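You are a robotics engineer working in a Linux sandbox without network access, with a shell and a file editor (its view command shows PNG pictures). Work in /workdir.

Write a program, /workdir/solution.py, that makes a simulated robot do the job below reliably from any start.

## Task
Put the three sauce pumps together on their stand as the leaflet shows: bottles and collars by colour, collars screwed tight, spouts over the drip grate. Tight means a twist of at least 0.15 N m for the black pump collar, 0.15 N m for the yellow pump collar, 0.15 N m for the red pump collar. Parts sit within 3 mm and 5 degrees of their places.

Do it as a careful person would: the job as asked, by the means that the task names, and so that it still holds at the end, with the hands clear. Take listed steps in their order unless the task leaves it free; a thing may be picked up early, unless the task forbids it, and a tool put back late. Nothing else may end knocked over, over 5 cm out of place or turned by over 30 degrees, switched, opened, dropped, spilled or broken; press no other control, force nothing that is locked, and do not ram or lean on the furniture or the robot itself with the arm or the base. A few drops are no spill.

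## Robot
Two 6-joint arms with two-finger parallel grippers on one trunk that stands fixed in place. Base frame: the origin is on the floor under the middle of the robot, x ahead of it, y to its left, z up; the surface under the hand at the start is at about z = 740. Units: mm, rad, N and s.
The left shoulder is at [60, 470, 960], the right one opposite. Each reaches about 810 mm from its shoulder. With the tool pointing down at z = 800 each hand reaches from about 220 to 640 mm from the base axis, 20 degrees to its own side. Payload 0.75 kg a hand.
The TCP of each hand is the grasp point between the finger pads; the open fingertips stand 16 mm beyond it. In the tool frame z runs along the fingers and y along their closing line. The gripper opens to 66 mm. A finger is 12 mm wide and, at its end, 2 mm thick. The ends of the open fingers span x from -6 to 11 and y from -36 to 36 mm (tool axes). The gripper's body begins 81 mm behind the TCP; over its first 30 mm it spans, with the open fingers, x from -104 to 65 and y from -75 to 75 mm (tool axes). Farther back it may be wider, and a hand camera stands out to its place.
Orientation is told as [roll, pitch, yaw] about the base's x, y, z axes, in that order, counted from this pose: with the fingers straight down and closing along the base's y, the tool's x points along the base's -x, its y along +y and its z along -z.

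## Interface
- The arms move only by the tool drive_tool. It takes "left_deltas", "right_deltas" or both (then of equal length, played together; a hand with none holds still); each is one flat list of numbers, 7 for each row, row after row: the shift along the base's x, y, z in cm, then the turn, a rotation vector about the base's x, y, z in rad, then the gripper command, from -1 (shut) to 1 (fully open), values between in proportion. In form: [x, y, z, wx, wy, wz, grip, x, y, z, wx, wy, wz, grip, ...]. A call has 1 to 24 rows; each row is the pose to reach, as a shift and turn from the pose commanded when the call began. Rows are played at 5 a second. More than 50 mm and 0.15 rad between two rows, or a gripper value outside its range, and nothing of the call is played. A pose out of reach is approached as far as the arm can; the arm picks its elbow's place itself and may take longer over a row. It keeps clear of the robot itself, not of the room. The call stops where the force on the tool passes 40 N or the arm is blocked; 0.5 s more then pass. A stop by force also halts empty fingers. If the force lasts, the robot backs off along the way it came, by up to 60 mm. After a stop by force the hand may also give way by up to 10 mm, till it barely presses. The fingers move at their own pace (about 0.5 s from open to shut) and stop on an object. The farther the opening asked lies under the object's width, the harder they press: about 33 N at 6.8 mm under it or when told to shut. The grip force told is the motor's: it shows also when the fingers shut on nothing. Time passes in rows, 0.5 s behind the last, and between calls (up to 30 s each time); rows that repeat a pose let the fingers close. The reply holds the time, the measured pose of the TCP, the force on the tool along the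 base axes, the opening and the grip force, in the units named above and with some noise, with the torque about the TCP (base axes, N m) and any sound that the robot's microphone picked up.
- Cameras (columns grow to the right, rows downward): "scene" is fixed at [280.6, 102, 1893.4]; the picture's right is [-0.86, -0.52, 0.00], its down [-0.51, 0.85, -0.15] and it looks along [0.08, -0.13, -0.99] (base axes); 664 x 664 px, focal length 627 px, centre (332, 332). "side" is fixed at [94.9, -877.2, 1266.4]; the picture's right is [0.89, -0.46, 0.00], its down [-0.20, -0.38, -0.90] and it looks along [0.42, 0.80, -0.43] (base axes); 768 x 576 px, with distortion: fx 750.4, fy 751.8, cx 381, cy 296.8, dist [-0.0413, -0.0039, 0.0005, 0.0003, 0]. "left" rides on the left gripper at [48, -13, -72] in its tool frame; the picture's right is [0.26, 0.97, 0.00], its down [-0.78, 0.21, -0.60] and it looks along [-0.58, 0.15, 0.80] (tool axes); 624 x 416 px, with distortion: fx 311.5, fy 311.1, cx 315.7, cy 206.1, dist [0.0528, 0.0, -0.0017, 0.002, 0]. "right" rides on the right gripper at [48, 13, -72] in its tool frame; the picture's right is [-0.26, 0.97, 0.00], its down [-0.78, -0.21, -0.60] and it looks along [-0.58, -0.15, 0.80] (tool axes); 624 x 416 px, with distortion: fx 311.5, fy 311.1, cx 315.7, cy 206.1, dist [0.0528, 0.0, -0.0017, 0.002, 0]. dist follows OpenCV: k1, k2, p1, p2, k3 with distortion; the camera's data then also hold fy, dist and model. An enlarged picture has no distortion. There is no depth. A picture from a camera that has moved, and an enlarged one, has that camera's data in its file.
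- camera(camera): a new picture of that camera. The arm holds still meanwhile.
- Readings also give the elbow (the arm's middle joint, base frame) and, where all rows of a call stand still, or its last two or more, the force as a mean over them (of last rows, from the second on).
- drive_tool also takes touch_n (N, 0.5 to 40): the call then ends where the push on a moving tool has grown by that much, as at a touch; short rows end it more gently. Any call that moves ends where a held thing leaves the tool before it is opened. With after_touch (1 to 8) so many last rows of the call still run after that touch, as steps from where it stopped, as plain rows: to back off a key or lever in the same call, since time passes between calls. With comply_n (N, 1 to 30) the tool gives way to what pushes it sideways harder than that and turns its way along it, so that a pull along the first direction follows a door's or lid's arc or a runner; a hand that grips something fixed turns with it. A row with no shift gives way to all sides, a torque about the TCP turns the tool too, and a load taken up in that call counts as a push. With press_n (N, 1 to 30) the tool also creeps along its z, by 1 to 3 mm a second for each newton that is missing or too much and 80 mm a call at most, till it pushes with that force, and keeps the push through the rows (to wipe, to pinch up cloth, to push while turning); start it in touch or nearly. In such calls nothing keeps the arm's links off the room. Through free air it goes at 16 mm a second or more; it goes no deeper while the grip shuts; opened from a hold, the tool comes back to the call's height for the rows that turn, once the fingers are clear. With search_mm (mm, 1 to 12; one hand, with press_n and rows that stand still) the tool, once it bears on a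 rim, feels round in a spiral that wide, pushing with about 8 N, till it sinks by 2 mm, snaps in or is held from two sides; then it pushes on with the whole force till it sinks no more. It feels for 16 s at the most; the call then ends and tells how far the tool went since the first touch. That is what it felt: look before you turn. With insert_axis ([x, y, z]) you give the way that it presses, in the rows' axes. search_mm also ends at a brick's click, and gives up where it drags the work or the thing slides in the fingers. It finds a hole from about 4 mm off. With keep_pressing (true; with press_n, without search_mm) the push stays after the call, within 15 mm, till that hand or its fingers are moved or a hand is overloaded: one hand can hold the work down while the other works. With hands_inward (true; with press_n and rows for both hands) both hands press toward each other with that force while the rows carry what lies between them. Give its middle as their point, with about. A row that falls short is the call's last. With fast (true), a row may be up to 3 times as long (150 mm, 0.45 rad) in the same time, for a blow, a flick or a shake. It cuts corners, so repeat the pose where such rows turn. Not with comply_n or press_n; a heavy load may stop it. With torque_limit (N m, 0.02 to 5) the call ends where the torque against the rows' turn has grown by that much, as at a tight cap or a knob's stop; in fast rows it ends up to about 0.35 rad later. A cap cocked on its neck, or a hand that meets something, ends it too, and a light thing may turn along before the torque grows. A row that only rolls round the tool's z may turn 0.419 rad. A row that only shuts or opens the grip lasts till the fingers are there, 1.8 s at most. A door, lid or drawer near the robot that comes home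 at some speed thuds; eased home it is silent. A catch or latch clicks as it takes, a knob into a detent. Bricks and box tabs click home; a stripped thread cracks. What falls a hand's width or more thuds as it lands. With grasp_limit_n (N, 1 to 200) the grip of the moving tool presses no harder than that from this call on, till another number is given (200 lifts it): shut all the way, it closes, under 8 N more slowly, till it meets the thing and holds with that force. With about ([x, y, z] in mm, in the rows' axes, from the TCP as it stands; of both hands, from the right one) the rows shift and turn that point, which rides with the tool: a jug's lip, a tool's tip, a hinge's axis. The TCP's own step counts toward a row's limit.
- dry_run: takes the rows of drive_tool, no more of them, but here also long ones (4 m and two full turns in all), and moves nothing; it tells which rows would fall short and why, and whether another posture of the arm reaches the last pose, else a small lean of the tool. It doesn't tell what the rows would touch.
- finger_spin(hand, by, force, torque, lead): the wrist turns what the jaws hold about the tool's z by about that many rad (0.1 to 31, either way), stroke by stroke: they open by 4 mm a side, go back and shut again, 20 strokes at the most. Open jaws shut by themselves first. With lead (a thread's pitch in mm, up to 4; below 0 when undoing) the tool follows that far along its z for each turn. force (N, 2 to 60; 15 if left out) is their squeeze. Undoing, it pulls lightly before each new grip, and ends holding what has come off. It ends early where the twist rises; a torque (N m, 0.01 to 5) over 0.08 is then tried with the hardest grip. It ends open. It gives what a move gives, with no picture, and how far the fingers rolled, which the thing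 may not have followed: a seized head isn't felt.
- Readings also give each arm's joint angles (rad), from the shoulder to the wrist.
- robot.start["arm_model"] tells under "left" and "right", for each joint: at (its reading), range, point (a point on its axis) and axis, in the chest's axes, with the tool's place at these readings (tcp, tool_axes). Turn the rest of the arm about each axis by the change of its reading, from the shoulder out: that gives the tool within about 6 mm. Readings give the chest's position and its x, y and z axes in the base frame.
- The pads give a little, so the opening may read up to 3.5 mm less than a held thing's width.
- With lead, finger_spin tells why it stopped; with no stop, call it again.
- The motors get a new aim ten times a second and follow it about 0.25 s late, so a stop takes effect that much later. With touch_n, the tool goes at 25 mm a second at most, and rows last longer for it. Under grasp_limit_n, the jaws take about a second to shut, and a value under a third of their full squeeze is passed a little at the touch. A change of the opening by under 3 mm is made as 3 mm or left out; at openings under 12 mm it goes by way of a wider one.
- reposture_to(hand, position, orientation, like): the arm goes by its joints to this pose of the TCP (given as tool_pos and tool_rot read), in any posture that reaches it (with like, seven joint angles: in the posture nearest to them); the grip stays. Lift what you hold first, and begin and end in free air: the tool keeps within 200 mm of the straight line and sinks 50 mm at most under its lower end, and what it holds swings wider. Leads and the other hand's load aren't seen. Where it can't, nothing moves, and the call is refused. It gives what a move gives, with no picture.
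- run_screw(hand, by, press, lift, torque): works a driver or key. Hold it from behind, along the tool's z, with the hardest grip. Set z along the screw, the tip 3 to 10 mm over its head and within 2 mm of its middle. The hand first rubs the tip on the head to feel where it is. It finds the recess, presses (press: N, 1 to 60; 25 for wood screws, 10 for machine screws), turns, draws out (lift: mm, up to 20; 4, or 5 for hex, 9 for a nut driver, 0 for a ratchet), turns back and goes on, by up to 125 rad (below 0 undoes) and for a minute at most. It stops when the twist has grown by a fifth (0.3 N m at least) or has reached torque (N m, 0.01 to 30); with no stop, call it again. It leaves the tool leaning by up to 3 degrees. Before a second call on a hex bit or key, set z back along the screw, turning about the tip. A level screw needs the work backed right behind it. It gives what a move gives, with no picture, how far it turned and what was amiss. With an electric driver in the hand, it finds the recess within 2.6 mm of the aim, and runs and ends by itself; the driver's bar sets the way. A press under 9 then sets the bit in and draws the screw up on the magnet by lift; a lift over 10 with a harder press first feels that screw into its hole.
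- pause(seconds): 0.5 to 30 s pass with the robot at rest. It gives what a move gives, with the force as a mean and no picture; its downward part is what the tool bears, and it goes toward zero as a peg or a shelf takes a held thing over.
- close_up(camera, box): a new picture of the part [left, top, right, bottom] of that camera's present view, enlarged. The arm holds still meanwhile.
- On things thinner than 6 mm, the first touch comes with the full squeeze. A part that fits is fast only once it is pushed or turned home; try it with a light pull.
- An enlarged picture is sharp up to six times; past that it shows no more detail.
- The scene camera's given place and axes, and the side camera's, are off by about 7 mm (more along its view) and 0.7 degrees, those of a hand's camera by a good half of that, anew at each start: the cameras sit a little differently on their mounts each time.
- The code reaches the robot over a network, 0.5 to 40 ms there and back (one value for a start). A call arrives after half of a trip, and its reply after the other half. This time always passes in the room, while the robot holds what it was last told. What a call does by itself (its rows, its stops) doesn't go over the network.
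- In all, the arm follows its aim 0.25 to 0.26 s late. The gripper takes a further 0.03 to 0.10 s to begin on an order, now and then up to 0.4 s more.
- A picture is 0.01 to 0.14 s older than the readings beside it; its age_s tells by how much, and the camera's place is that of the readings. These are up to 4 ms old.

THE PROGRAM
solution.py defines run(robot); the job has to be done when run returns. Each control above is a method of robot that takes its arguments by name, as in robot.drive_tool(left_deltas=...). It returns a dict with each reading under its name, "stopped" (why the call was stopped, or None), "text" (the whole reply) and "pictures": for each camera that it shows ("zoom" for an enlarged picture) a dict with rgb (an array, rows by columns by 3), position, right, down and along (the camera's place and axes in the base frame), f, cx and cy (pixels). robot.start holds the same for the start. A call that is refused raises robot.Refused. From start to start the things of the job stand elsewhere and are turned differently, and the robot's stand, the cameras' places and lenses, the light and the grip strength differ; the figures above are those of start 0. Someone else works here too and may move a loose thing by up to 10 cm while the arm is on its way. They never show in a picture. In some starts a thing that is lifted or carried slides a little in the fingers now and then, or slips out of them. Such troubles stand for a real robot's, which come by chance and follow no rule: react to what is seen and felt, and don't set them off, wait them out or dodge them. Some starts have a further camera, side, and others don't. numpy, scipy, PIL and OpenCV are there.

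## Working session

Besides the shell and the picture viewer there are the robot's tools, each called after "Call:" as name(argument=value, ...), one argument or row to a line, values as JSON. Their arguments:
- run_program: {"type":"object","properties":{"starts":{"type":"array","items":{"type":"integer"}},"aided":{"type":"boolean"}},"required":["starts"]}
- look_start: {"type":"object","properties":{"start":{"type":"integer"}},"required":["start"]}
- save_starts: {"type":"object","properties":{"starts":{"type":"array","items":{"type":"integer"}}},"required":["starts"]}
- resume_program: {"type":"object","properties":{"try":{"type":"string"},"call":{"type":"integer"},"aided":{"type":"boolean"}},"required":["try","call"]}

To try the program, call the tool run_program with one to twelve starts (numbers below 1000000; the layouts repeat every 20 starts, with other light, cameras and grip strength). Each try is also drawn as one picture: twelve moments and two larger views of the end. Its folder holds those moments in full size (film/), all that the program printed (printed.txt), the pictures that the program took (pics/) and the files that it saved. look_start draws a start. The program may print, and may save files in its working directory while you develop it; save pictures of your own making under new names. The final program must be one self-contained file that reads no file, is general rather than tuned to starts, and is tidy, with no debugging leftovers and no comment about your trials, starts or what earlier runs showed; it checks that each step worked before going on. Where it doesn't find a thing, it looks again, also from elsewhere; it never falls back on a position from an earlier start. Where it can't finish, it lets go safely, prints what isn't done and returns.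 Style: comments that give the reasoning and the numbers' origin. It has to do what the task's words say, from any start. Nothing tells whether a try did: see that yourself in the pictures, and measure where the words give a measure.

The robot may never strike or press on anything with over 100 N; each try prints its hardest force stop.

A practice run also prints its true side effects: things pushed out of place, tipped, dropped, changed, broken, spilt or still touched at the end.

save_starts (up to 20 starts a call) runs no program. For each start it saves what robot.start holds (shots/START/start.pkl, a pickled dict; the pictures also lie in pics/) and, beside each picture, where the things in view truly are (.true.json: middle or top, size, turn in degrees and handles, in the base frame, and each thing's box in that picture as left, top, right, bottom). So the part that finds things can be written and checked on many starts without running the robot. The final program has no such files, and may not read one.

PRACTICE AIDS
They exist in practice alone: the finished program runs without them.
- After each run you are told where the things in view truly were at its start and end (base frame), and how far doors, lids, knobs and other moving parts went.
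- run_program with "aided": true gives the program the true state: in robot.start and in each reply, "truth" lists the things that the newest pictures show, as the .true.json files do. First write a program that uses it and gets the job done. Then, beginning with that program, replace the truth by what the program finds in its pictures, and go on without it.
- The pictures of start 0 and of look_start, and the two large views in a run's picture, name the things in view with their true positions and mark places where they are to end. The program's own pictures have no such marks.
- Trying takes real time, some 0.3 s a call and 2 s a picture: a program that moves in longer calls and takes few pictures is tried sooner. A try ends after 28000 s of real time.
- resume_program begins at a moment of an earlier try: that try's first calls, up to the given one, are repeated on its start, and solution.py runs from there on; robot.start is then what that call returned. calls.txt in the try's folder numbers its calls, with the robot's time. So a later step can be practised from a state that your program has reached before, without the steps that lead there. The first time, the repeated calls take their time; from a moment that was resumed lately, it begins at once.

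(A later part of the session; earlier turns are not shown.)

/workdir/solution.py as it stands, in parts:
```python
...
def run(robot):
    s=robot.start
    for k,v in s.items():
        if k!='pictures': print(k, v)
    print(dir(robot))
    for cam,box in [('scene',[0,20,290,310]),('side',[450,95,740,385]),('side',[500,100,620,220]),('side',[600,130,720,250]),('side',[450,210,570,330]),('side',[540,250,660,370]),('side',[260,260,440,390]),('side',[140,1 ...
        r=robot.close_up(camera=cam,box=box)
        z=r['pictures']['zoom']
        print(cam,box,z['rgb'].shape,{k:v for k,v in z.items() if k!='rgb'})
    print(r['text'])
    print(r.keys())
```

View /workdir/runs/001_start0/pics/001_zoom.png

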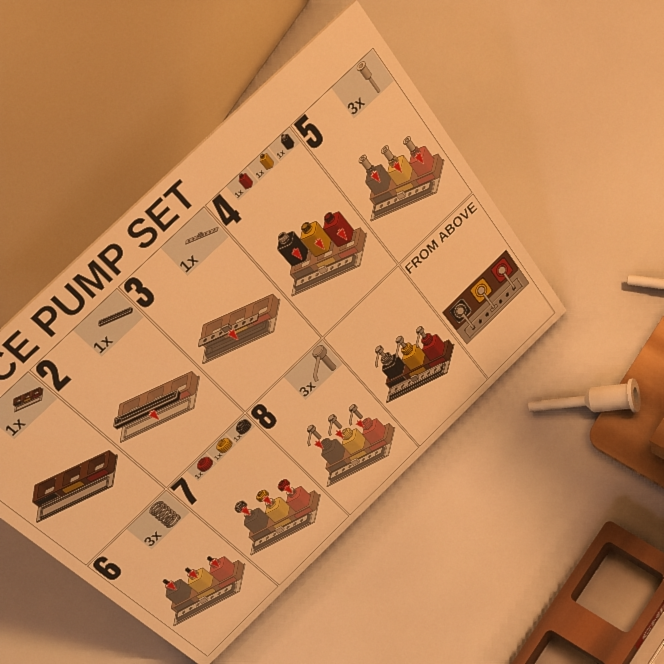

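View /workdir/runs/001_start0/pics/002_zoom.png

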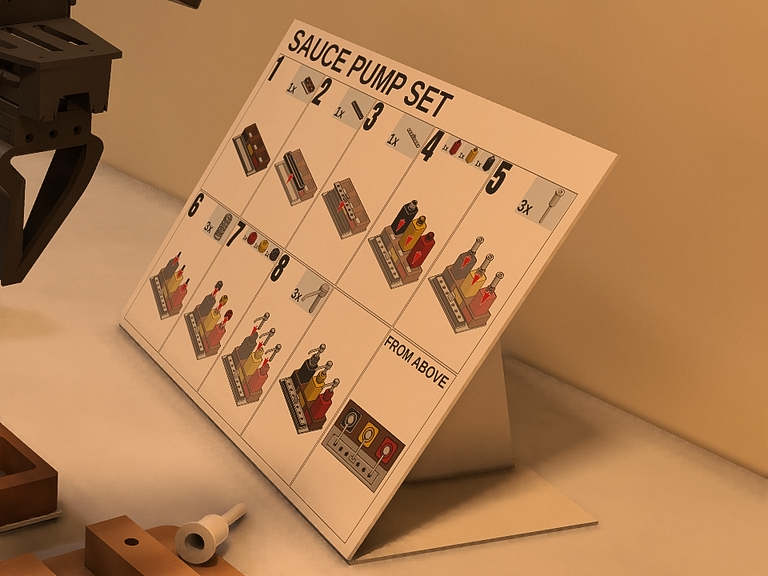

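View /workdir/runs/001_start0/pics/007_zoom.png

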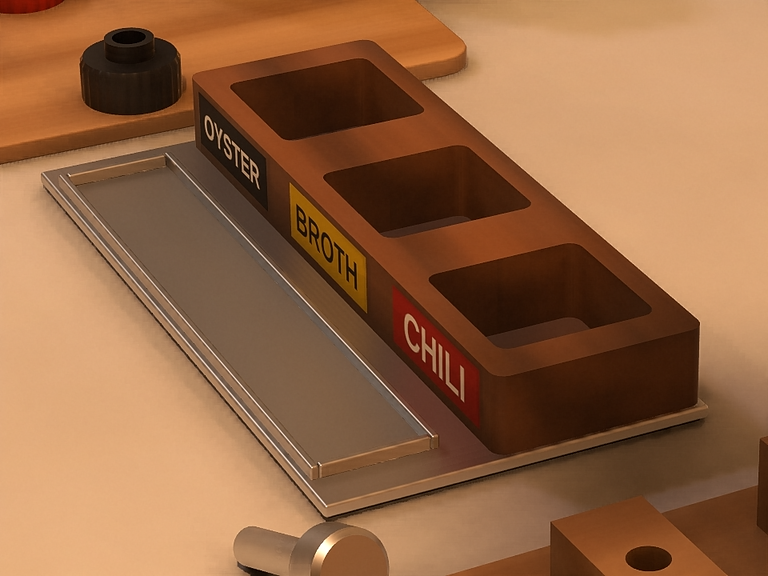

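View /workdir/runs/001_start0/pics/008_zoom.png

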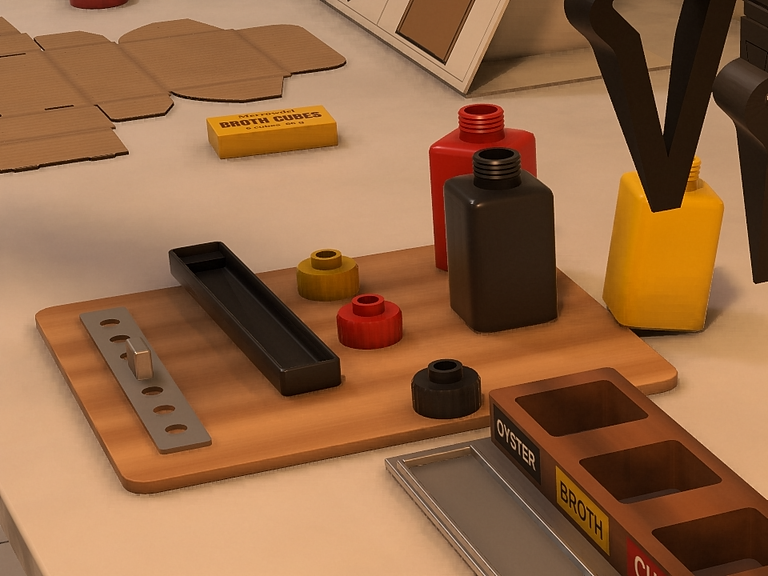

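View /workdir/runs/001_start0/pics/009_zoom.png

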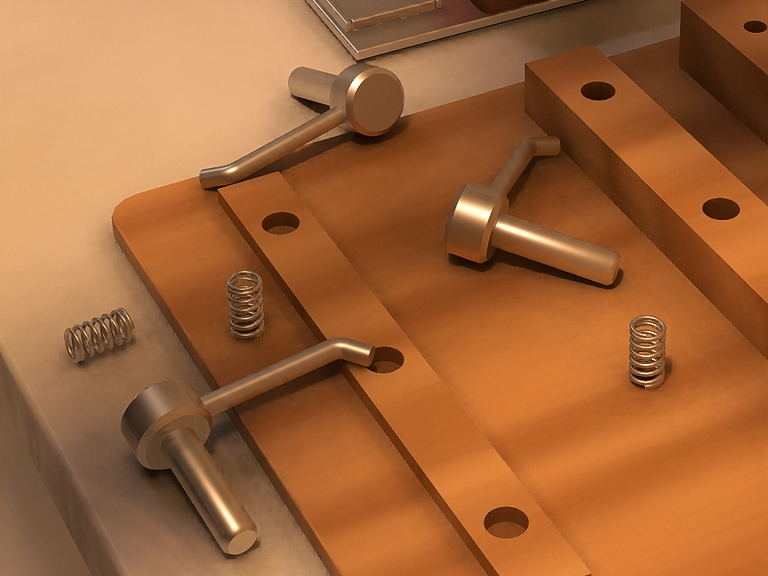

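View /workdir/runs/001_start0/pics/010_zoom.png

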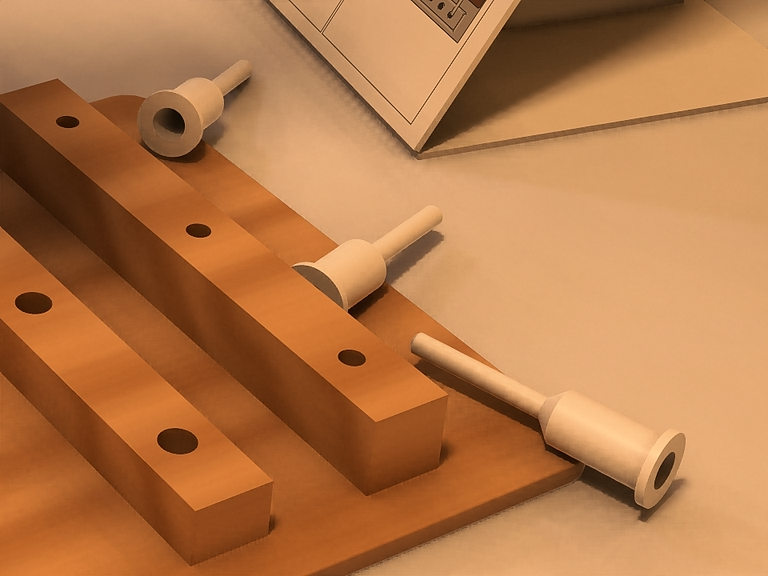

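View /workdir/runs/001_start0/film.png

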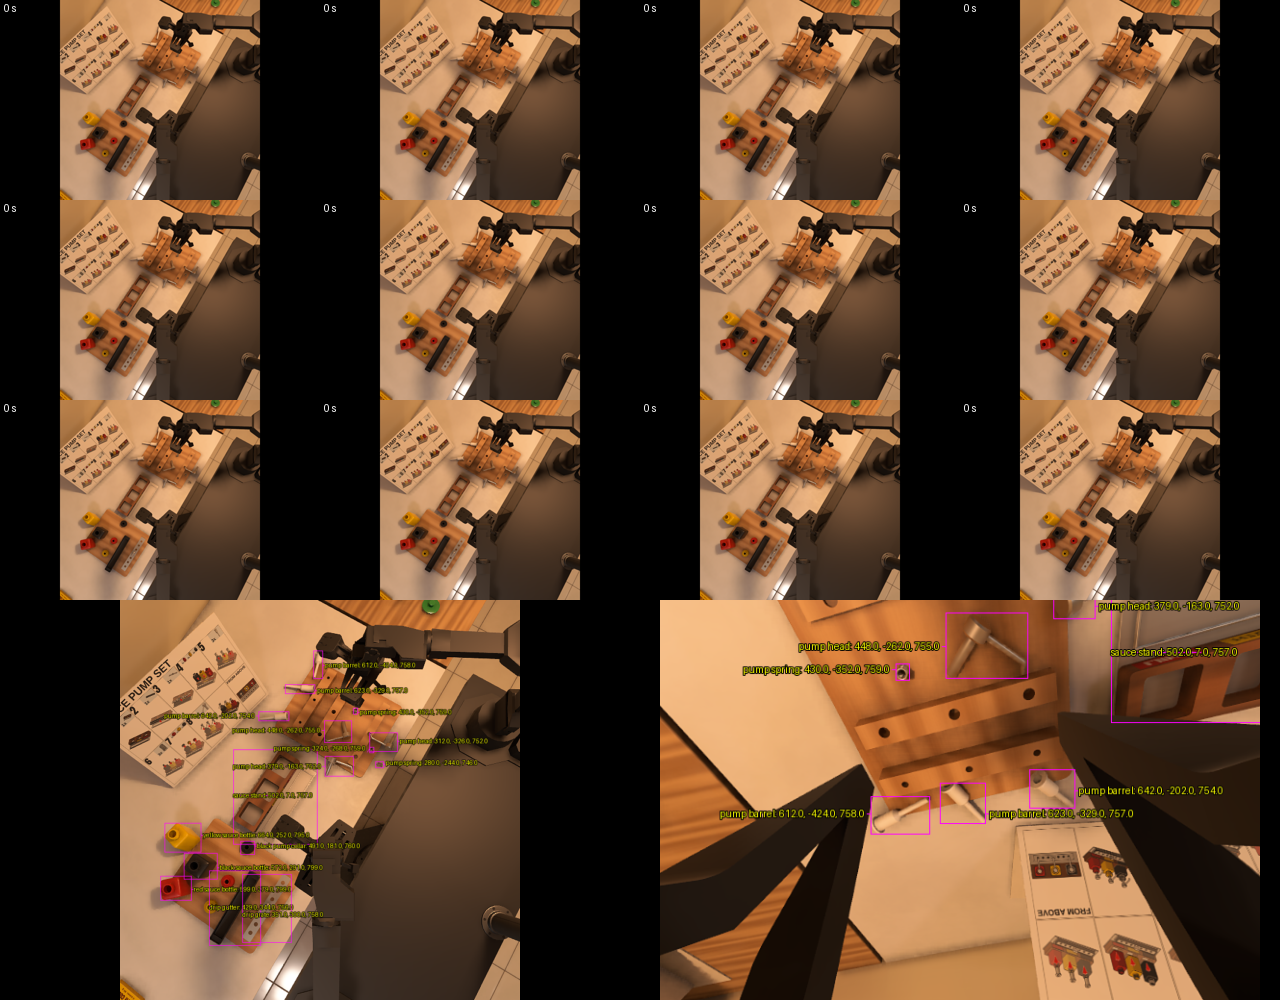

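```bash
cd /workdir; ls shots/*/pics/*.png | tr '\n' ' '; python3 - <<'E'
import pickle, json, numpy as np, cv2, glob
for g in range(5):
    ims=[]
    for s in range(4*g,4*g+4):
        d=pickle.load(open(f'shots/{s}/start.pkl','rb'))
        p=d['pictures']['scene']
        im=p['rgb'][:,:,::-1].copy()
        cv2.putText(im,str(s),(10,30),0,1,(255,0,0),2)
        print(s,list(d['pictures']),im.shape,p['position'],p['along'],p['f'],d['left_tool_pos'],d['right_tool_pos'], d['pictures']['left']['f'], d['pictures']['left']['rgb'].shape)
        ims.append(cv2.resize(im,(664,664)))
    cv2.imwrite(f'pics/m{g}.png',np.vstack([np.hstack(ims[:2]),np.hstack(ims[2:])]))
E
```

```text
shots/0/pics/000_left.png shots/0/pics/000_right.png shots/0/pics/000_scene.png shots/0/pics/000_side.png shots/1/pics/000_left.png shots/1/pics/000_right.png shots/1/pics/000_scene.png shots/1/pics/000_side.png shots/10/pics/000_left.png shots/10/pics/000_right.png shots/10/pics/000_scene.png shots/10/pics/000_side.png shots/11/pics/000_left.png shots/11/pics/000_right.png shots/11/pics/000_scene.png shots/11/pics/000_side.png shots/12/pics/000_left.png shots/12/pics/000_right.png shots/12/pics/000_scene.png shots/12/pics/000_side.png shots/13/pics/000_left.png shots/13/pics/000_right.png shots/13/pics/000_scene.png shots/13/pics/000_side.png shots/14/pics/000_left.png shots/14/pics/000_right.png shots/14/pics/000_scene.png shots/14/pics/000_side.png shots/15/pics/000_left.png shots/15/pics/000_right.png shots/15/pics/000_scene.png shots/15/pics/000_side.png shots/16/pics/000_left.png shots/16/pics/000_right.png shots/16/pics/000_scene.png shots/16/pics/000_side.png shots/17/pics/000_left.png shots/17/pics/000_right.png shots/17/pics/000_scene.png shots/17/pics/000_side.png shots/18/pics/000_left.png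 shots/18/pics/000_right.png shots/18/pics/000_scene.png shots/18/pics/000_side.png shots/19/pics/000_left.png shots/19/pics/000_right.png shots/19/pics/000_scene.png shots/19/pics/000_side.png shots/2/pics/000_left.png shots/2/pics/000_right.png shots/2/pics/000_scene.png shots/2/pics/000_side.png shots/3/pics/000_left.png shots/3/pics/000_right.png shots/3/pics/000_scene.png shots/3/pics/000_side.png shots/4/pics/000_left.png shots/4/pics/000_right.png shots/4/pics/000_scene.png shots/4/pics/000_side.png shots/5/pics/000_left.png shots/5/pics/000_right.png shots/5/pics/000_scene.png shots/5/pics/000_side.png shots/6/pics/000_left.png shots/6/pics/000_right.png shots/6/pics/000_scene.png shots/6/pics/000_side.png shots/7/pics/000_left.png shots/7/pics/000_right.png shots/7/pics/000_scene.png shots/7/pics/000_side.png shots/8/pics/000_left.png shots/8/pics/000_right.png shots/8/pics/000_scene.png shots/8/pics/000_side.png shots/9/pics/000_left.png shots/9/pics/000_right.png shots/9/pics/000_scene.png shots/9/pics/000_side.png 0 ['scene', 'right', 'left', 'side'] (664, 664, 3) [ 280.6  102.  1893.4] [ 0.0785 -0.1307 -0.9883] 626.7 [275.7, 91.3, 1071.8] [414.2, -295.7, 1028.0] 311.5 (416, 624, 3)
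1 ['scene', 'right', 'left', 'side'] (664, 664, 3) [ 304.7   36.9 1839.5] [ 0.1471 -0.0694 -0.9867] 546.6 [339.2, 101.3, 1010.8] [376.6, -181.9, 991.1] 311.5 (416, 624, 3)
2 ['scene', 'right', 'left', 'side'] (664, 664, 3) [ 117.4  -73.9 1802. ] [ 0.3498 -0.0186 -0.9366] 544.0 [353.1, 21.9, 956.2] [405.8, -317.8, 1019.2] 311.5 (416, 624, 3)
3 ['scene', 'right', 'left', 'side'] (664, 664, 3) [ 295.2  123.2 1835.2] [ 0.11   -0.1497 -0.9826] 620.7 [348.7, 63.1, 1034.4] [367.4, -199.0, 986.9] 311.5 (416, 624, 3)
4 ['scene', 'right', 'left', 'side'] (664, 664, 3) [ 133.4  436.9 2133.7] [ 0.2482 -0.2593 -0.9334] 877.2 [399.9, 210.2, 1004.0] [323.4, -143.6, 1051.0] 311.5 (416, 624, 3)
5 ['scene', 'right', 'left', 'side'] (664, 664, 3) [ 283.2 -191.2 1866.1] [ 0.106   0.059  -0.9926] 583.6 [287.1, 42.8, 1052.9] [355.8, -220.4, 1043.8] 311.5 (416, 624, 3)
6 ['scene', 'right', 'left', 'side'] (664, 664, 3) [ 254.   139.5 1861.5] [ 0.0892 -0.1737 -0.9808] 575.7 [353.4, 15.4, 956.9] [387.4, -333.4, 1035.4] 311.5 (416, 624, 3)
7 ['scene', 'right', 'left', 'side'] (664, 664, 3) [ 236.4  170.5 1849.2] [ 0.0969 -0.1241 -0.9875] 555.3 [339.7, 101.6, 1013.5] [266.9, -113.9, 1067.2] 311.5 (416, 624, 3)
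8 ['scene', 'right', 'left', 'side'] (664, 664, 3) [ 252.8   80.4 1915.1] [ 0.1747 -0.0183 -0.9845] 587.4 [280.5, 74.5, 1079.0] [368.1, -197.7, 1008.6] 311.5 (416, 624, 3)
9 ['scene', 'right', 'left', 'side'] (664, 664, 3) [ 217.5   31.2 2238.2] [ 0.1451  0.0049 -0.9894] 766.9 [272.7, 98.4, 1080.6] [377.7, -179.2, 997.7] 311.5 (416, 624, 3)
10 ['scene', 'right', 'left', 'side'] (664, 664, 3) [ 221.3  126.  1861.9] [ 0.2303 -0.0916 -0.9688] 621.4 [344.6, 81.4, 992.2] [322.7, -145.9, 1041.6] 311.5 (416, 624, 3)
11 ['scene', 'right', 'left', 'side'] (664, 664, 3) [ 594.6  117.4 1829.2] [-0.1559 -0.1394 -0.9779] 693.6 [281.8, 68.2, 1051.3] [345.3, -235.8, 1053.3] 311.5 (416, 624, 3)
12 ['scene', 'right', 'left', 'side'] (664, 664, 3) [ 247.9  277.8 1821.2] [ 0.1558 -0.2732 -0.9493] 596.7 [349.1, 58.3, 980.2] [353.5, -223.5, 982.2] 311.5 (416, 624, 3)
13 ['scene', 'right', 'left', 'side'] (664, 664, 3) [  72.4  498.7 2161.5] [ 0.2425 -0.3062 -0.9206] 831.0 [331.4, 124.4, 1000.3] [321.5, -147.3, 1022.3] 311.5 (416, 624, 3)
14 ['scene', 'right', 'left', 'side'] (664, 664, 3) [ 497.5  -77.4 1905.4] [-0.0384  0.015  -0.9992] 634.8 [348.6, 63.8, 1021.1] [338.9, -245.6, 1072.2] 311.5 (416, 624, 3)
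15 ['scene', 'right', 'left', 'side'] (664, 664, 3) [ 275.   242.8 1826.9] [ 0.1334 -0.2572 -0.9571] 574.2 [283.5, 63.8, 1086.0] [329.4, -258.1, 1084.5] 311.5 (416, 624, 3)
16 ['scene', 'right', 'left', 'side'] (664, 664, 3) [ 328.8  -30.9 1848.4] [ 0.2137 -0.0789 -0.9737] 628.4 [353.1, 21.9, 957.3] [453.3, -356.8, 1006.1] 311.5 (416, 624, 3)
17 ['scene', 'right', 'left', 'side'] (664, 664, 3) [ 188.8  196.  1871.5] [ 0.1618 -0.2257 -0.9607] 610.1 [284.4, 55.6, 1075.6] [393.0, -302.6, 1051.8] 311.5 (416, 624, 3)
18 ['scene', 'right', 'left', 'side'] (664, 664, 3) [ 140.4  195.4 1836.7] [ 0.2355 -0.2203 -0.9466] 589.4 [350.2, 53.5, 1001.5] [338.2, -245.6, 1026.2] 311.5 (416, 624, 3)
19 ['scene', 'right', 'left', 'side'] (664, 664, 3) [  41.1  232.6 2119.7] [ 0.3084 -0.0944 -0.9466] 758.3 [353.8, 223.6, 1015.4] [279.8, -77.0, 1072.2] 311.5 (416, 624, 3)
```

View /workdir/pics/m0.png

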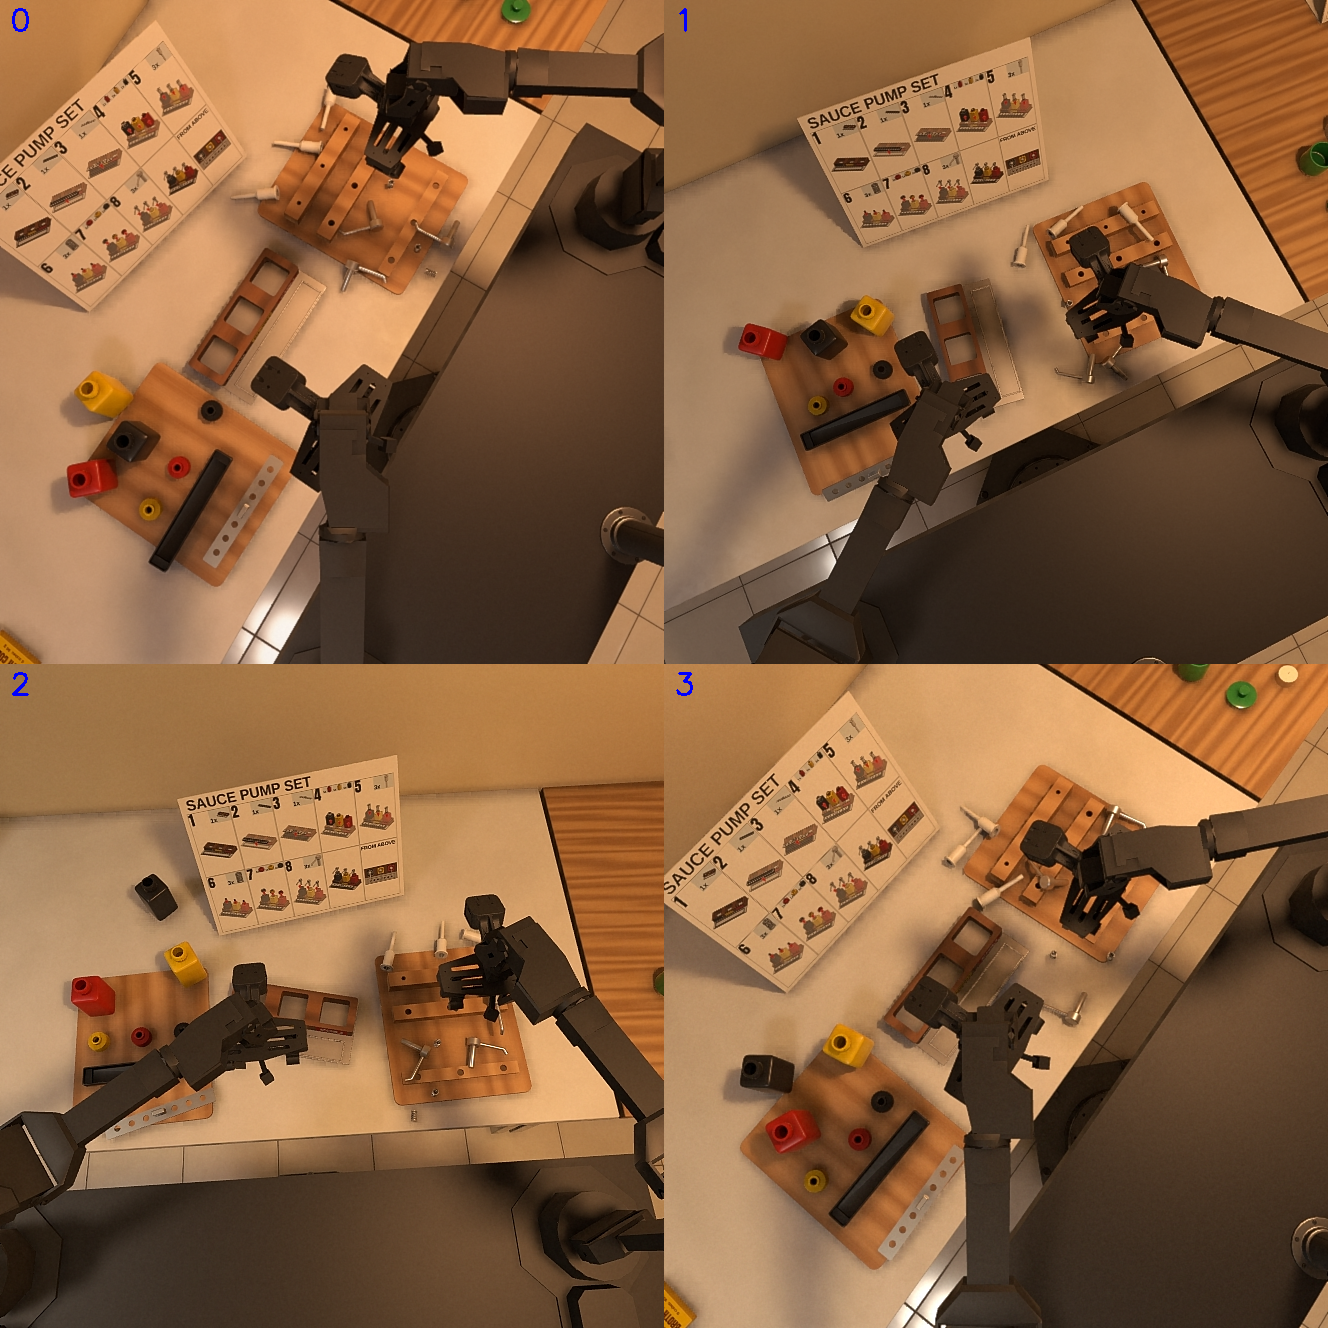

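View /workdir/pics/m1.png

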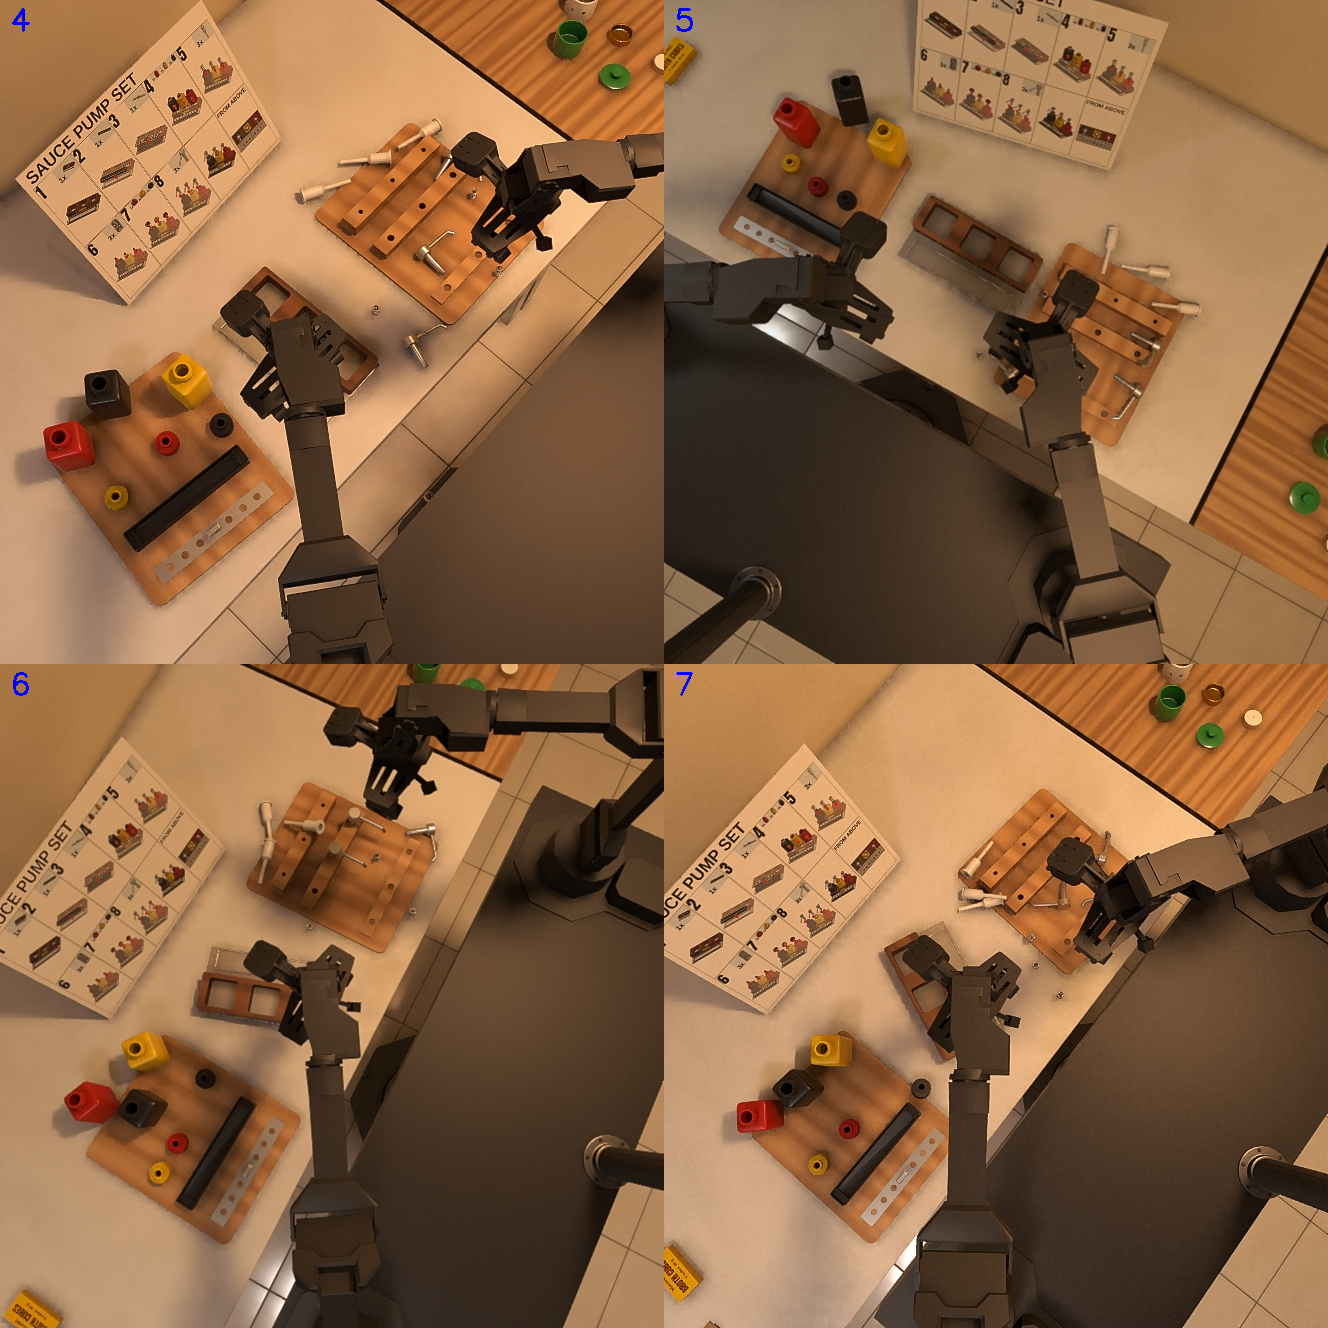

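```bash
cd /workdir; python3 - <<'E'
import json, glob
for s in range(20):
    th={}
    for f in glob.glob(f'shots/{s}/pics/*.true.json'):
        for t in json.load(open(f))['things']:
            th[(t['name'],tuple(t['centre']))]=t
    out=[]
    for k in sorted(th):
        t=th[k]; n=t['name'].replace('pump ','').replace('sauce ','').replace('drip ','').replace('yellow ','y').replace('black ','k').replace('red ','r')
        c=t['centre']
        out.append(f"{n[:4]}({c[0]:.0f},{c[1]:.0f},{c[2]:.0f} y{t.get('yaw',0):.0f}"+(f" t{t['tilt']}" if t.get('tilt') else '')+")")
    print(s,' '.join(out))
E
```

```text
0 kcol(491,181,760 y-15) kbot(572,291,799 y-92) grat(351,300,758 y-92) gutt(429,344,756 y91) barr(612,-424,758 y17 t92) barr(623,-329,757 y-71 t84) barr(642,-202,754 y-56 t78) head(312,-326,752 y69 t81) head(379,-163,752 y-61 t71) head(448,-262,755 y173 t81) spri(280,-244,746 y-83 t90) spri(324,-268,759 y-80) spri(430,-352,759 y-127) rbot(599,379,799 y132) stan(502,7,757 y-91) ybot(664,252,795 y-102 t10)
1 kcol(494,211,760 y-91) kbot(591,286,799 y15) grat(314,306,756 y90 t24) gutt(426,297,756 y-91) barr(542,-380,788 y101 t91) barr(610,-159,749 y73 t84) barr(618,-262,757 y-164 t86) head(308,-239,751 y42 t74) head(337,-145,749 y-119 t91) head(429,-375,755 y-60 t81) spri(399,-286,759 y9) spri(411,-203,759 y-137) spri(456,-187,759 y24) rbot(638,396,799 y50) stan(460,23,757 y-9) ybot(594,181,799 y-147)
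2 kcol(470,206,760 y-87) kbot(772,269,791 y-49) grat(311,246,758 y107) gutt(395,287,756 y-87) barr(626,-229,757 y-109 t84) barr(637,-432,752 y157 t90) barr(649,-342,753 y-104 t79) head(381,-395,757 y67 t89) head(385,-240,757 y-108 t81) head(456,-420,777 y-88 t3) spri(276,-240,746 y84 t90) spri(316,-282,759 y-121) spri(414,-300,759 y104) rbot(546,380,799 y-87) stan(479,-11,757 y-103) ybot(603,197,799 y119)
3 kcol(480,232,760 y-93) kbot(662,308,795 y-145 t8) grat(323,322,758 y90) gutt(415,320,756 y-93) barr(542,-200,759 y156 t97) barr(651,-234,749 y-162 t84) barr(662,-290,753 y-96 t79) head(331,-99,747 y140 t81) head(429,-433,755 y-37 t81) head(493,-276,761 y89 t52) spri(309,-213,759 y61) spri(394,-158,751 y155) spri(436,-330,759 y63) rbot(564,354,799 y67) stan(500,-10,757 y-90) ybot(578,189,799 y-82)
4 kcol(504,287,760 y81) kbot(662,380,799 y143) grat(392,413,758 y-97) gutt(459,405,756 y-97) barr(632,-341,758 y-13 t91) barr(669,-239,757 y-43 t84) barr(683,-149,752 y-27 t90) head(350,-52,747 y24 t81) head(446,-196,755 y36 t81) head(526,-330,755 y-40 t81) spri(352,-231,759 y-168) spri(459,-33,751 y89) spri(480,-318,759 y-109) rbot(643,477,799 y149) stan(517,104,757 y-178) ybot(585,278,799 y-87)
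5 kcol(478,248,760 y-176) kbot(651,333,795 y-136 t8) grat(337,311,758 y-89) gutt(404,311,756 y-89) barr(605,-419,758 y22 t91) barr(641,-255,753 y103 t89) barr(644,-335,749 y-2 t84) head(362,-183,753 y-116 t88) head(397,-405,757 y-82 t81) head(494,-397,775 y-168 t81) spri(336,-131,751 y105) spri(444,-262,759 y-35) spri(502,-185,759 y91) rbot(558,398,799 y-89) stan(497,-22,757 y-91) ybot(609,223,799 y4)
6 kcol(496,202,760 y85) kbot(564,300,799 y-93) grat(343,313,758 y-93) gutt(409,309,756 y-93) barr(571,-336,782 y68 t61) barr(607,-238,757 y16 t86) barr(643,-316,755 y35 t94) head(338,-424,753 y-8 t92) head(455,-395,777 y-90 t2) head(455,-310,777 y-90 t2) spri(292,-282,751 y-80) spri(409,-351,759 y-50) spri(461,-159,751 y125) rbot(653,334,795 y-114 t9) stan(476,-9,757 y18) ybot(613,208,799 y-128)
7 kcol(364,265,757 y80 t17) kbot(542,404,799 y83) grat(287,414,758 y-92) gutt(354,412,756 y-92) barr(505,-98,756 y-37 t84) barr(506,-116,767 y152 t108) barr(568,-175,757 y-176 t84) head(303,-245,756 y104 t74) head(395,-348,752 y-34 t81) head(406,-201,755 y168 t81) spri(263,-48,751 y119) spri(338,-66,751 y82) spri(379,-105,759 y-14) rbot(565,486,799 y-136) stan(453,87,757 y-23) ybot(539,312,799 y-52)
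8 kcol(526,221,760 y-94) kbot(659,328,799 y-162) grat(382,282,758 y86) gutt(460,340,756 y-90) barr(633,-311,757 y18 t84) barr(656,-234,757 y-152 t84) barr(683,-377,753 y127 t89) head(350,-173,753 y56 t81) head(436,-246,755 y6 t81) head(492,-354,777 y-89 t2) spri(392,-117,751 y-15) spri(431,-190,759 y68) spri(498,-140,759 y-84) rbot(699,460,796 y52 t10) stan(516,35,757 y-97) ybot(646,223,799 y105)
9 kcol(421,256,760 y92) kbot(624,328,799 y-89) grat(352,345,758 y-90) gutt(420,444,756 y90) barr(607,-208,757 y-7 t84) barr(614,-324,757 y-105 t84) barr(637,-263,753 y-63 t79) head(375,-217,757 y122 t89) head(389,-370,750 y-177 t81) head(389,-60,747 y-107 t81) spri(302,-130,759 y64) spri(315,-181,759 y87) spri(430,-107,746 y179 t90) rbot(667,446,795 y-135 t8) stan(500,40,757 y-90) ybot(624,245,799 y163)
10 kcol(430,243,760 y20) kbot(597,331,799 y86) grat(343,340,758 y-90) gutt(422,407,756 y-89) barr(596,-261,757 y175 t84) barr(607,-383,757 y180 t84) barr(649,-214,753 y135 t89) head(449,-231,755 y-141 t81) head(464,-421,751 y-39 t81) head(466,-178,777 y-89 t3) spri(300,-324,751 y-9) spri(349,-324,759 y-84) spri(437,-298,759 y-129) rbot(545,448,799 y103) stan(437,41,757 y-125) ybot(619,212,799 y134)
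11 kcol(474,216,760 y-91) kbot(586,307,799 y-99) grat(338,303,758 y-91) gutt(405,302,756 y-91) barr(542,-385,788 y125 t90) barr(593,-388,757 y-4 t84) barr(613,-187,757 y-32 t84) head(455,-395,777 y-90 t2) head(455,-310,777 y-90 t2) head(494,-193,750 y11 t81) spri(296,-186,751 y-83) spri(357,-138,751 y-159) spri(454,-176,759 y-113) rbot(562,384,799 y-91) stan(500,-10,757 y-90) ybot(551,198,799 y41)
12 kcol(480,205,760 y-90) kbot(565,290,799 y-90) grat(343,290,758 y-90) gutt(410,290,756 y-90) barr(634,-276,752 y-42 t90) barr(654,-320,753 y124 t89) barr(655,-387,753 y-97 t79) head(404,-188,750 y159 t93) head(428,-382,755 y102 t81) head(430,-319,755 y-76 t81) spri(297,-224,746 y-90 t90) spri(320,-348,759 y150) spri(337,-405,759 y-22) rbot(648,408,795 y-177 t12) stan(492,-12,757 y23) ybot(661,257,795 y21 t10)
13 kcol(519,328,760 y30) kbot(701,349,795 y72 t10) grat(393,390,758 y-90) gutt(456,441,756 y93) barr(625,-129,794 y164) barr(671,-122,752 y86 t90) barr(709,-269,749 y5 t86) head(373,-213,753 y-74 t89) head(459,-237,755 y1 t81) head(537,-276,759 y61 t34) spri(360,-284,759 y-145) spri(416,-86,759 y-179) spri(453,-170,759 y160) rbot(615,504,799 y-27) stan(531,98,757 y-92) ybot(659,192,767 y-95 t90)
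14 kcol(554,115,759 y6 t25) kbot(710,226,795 y61 t9) grat(401,252,758 y-89) gutt(468,253,756 y-89) barr(660,-367,757 y-44 t84) barr(670,-452,754 y-118 t77) barr(679,-323,753 y113 t89) head(343,-394,753 y-57 t92) head(442,-414,756 y113 t86) head(493,-349,777 y-96 t2) spri(337,-233,746 y-96 t90) spri(429,-298,759 y159) spri(504,-223,759 y-48) rbot(650,335,799 y-85) stan(523,-33,757 y172) ybot(624,171,799 y-89)
15 kcol(495,227,760 y-121) kbot(652,348,795 y-76 t9) grat(340,324,758 y98) gutt(410,290,756 y-90) barr(585,-406,758 y-11 t90) barr(629,-397,753 y134 t89) barr(643,-339,753 y-88 t79) head(359,-163,751 y-130 t81) head(444,-319,777 y-87 t2) head(457,-439,752 y-54 t90) spri(374,-240,759 y-132) spri(380,-331,759 y-10) spri(487,-194,759 y114) rbot(562,393,799 y7) stan(500,-10,757 y-90) ybot(622,159,799 y-113)
16 kcol(552,120,760 y-6) kbot(656,220,799 y108) grat(406,228,758 y-90) gutt(473,227,756 y-90) barr(598,-403,787 y-60 t85) barr(716,-442,752 y-93 t90) barr(745,-378,749 y20 t86) head(453,-274,757 y-120 t81) head(520,-359,777 y-93 t3) head(524,-301,755 y-173 t81) spri(345,-377,751 y-56) spri(392,-409,759 y-177) spri(406,-305,759 y127) rbot(770,257,791 y-163) stan(493,-74,757 y-15) ybot(663,99,799 y-179)
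17 kcol(480,159,760 y102) kbot(659,278,795 y-165 t10) grat(343,290,758 y-90) gutt(410,290,756 y-90) barr(525,-428,757 y167 t84) barr(647,-395,757 y-120 t85) barr(688,-261,749 y4 t84) head(291,-241,749 y-80 t91) head(465,-233,777 y-89 t3) head(503,-347,761 y105 t52) spri(398,-284,759 y-42) spri(407,-362,759 y113) spri(504,-196,759 y-82) rbot(574,405,799 y-111) stan(480,-17,757 y-92) ybot(572,214,799 y-4)
18 kcol(473,177,760 y-59) kbot(697,341,767 y-89 t90) grat(342,299,758 y-89) gutt(409,300,756 y-89) barr(544,-150,749 y69 t84) barr(625,-410,757 y-148 t84) barr(661,-339,749 y7 t84) head(317,-331,753 y57 t81) head(401,-386,757 y-108 t81) head(449,-282,755 y-174 t81) spri(308,-218,759 y10) spri(392,-131,751 y-16) spri(477,-165,751 y117) rbot(562,389,799 y-89) stan(484,14,757 y18) ybot(565,245,799 y150)
19 kcol(478,354,760 y-87) kbot(653,431,795 y56 t8) grat(337,432,758 y-87) gutt(404,435,756 y-87) barr(636,-36,749 y-12 t84) barr(641,-114,753 y131 t89) barr(646,-191,753 y82 t89) head(413,-48,753 y-178 t92) head(455,-245,777 y-90 t2) head(487,-60,755 y-144 t81) spri(292,-265,751 y-171) spri(316,-209,759 y85) spri(389,-15,751 y-7) rbot(776,496,791 y-59) stan(419,148,757 y-35) ybot(563,357,799 y-87)
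```

View /workdir/pics/m2.png

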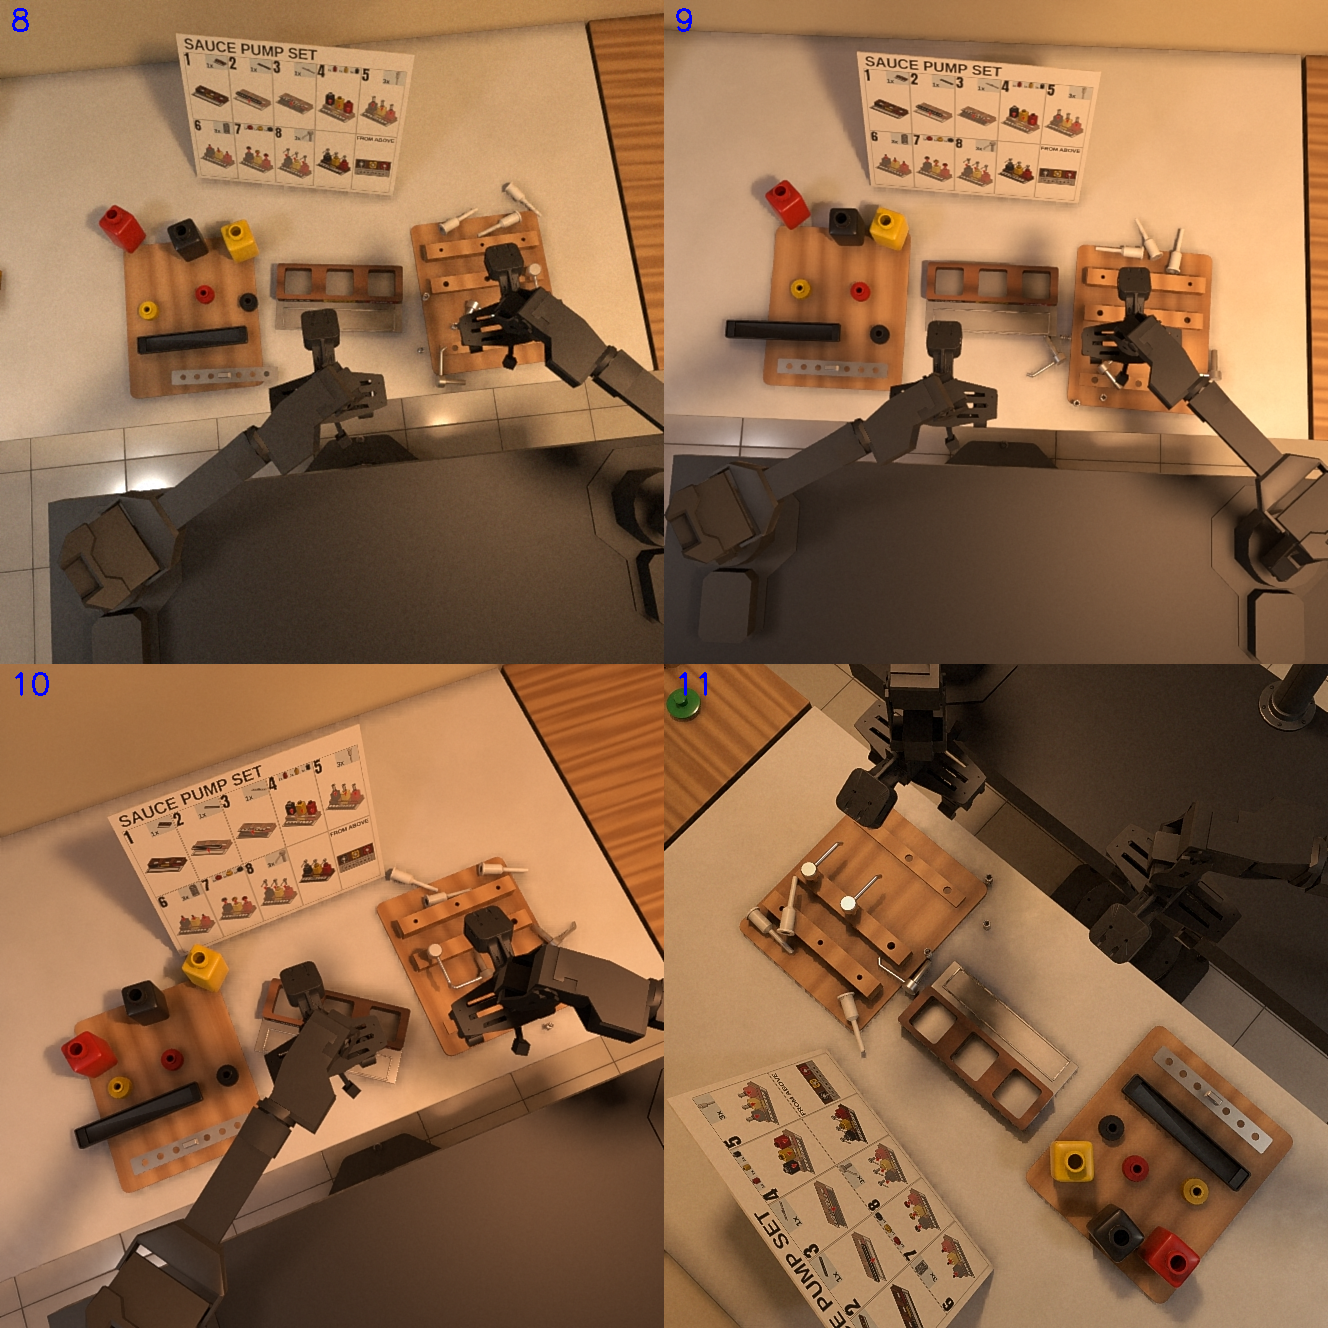

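```bash
cd /workdir; mkdir -p dev; cat > solution.py <<'E'
import pickle, numpy as np, time, os
def run(robot):
    print(os.getcwd(), os.listdir('.'), os.path.exists('/workdir/dev'))
    def show(tag,r,t0):
        print('##',tag,'real %.2f'%(time.time()-t0), list(r.get('pictures',{})))
        print(r['text'])
    def rows(d,w,n,g=1):
        return [float(x) for i in range(1,n+1) for x in list(np.array(d)/10*i/n)+list(np.array(w)*i/n)+[g]]
    t0=time.time(); r=robot.drive_tool(left_deltas=rows([50,300,-50],[0,0,0],12)); show('move',r,t0)
    print(r.keys())
    t0=time.time(); r=robot.pause(seconds=10); show('pause',r,t0)
    t0=time.time(); r=robot.camera(camera='left'); show('cam',r,t0)
    t0=time.time(); r=robot.close_up(camera='left',box=[156,104,468,312]); show('zoom',r,t0)
    t0=time.time(); r=robot.dry_run(left_deltas=rows([400,-300,-150],[0,0,0],4)); show('dry',r,t0); print(r.keys())
    t0=time.time(); r=robot.reposture_to(hand='left',position=[400,350,950],orientation=[0,0,0.5]); show('repost',r,t0)
    t0=time.time(); r=robot.drive_tool(left_deltas=rows([300,0,0],[0,0,0],12)); show('far',r,t0)
    t0=time.time(); r=robot.drive_tool(left_deltas=rows([-100,0,0],[0,0,0],6)); show('back',r,t0)
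    t0=time.time(); r=robot.drive_tool(left_deltas=rows([0,0,0],[0,0,0],1,-1)); show('shut',r,t0)
E
```

```text
(no output)
```

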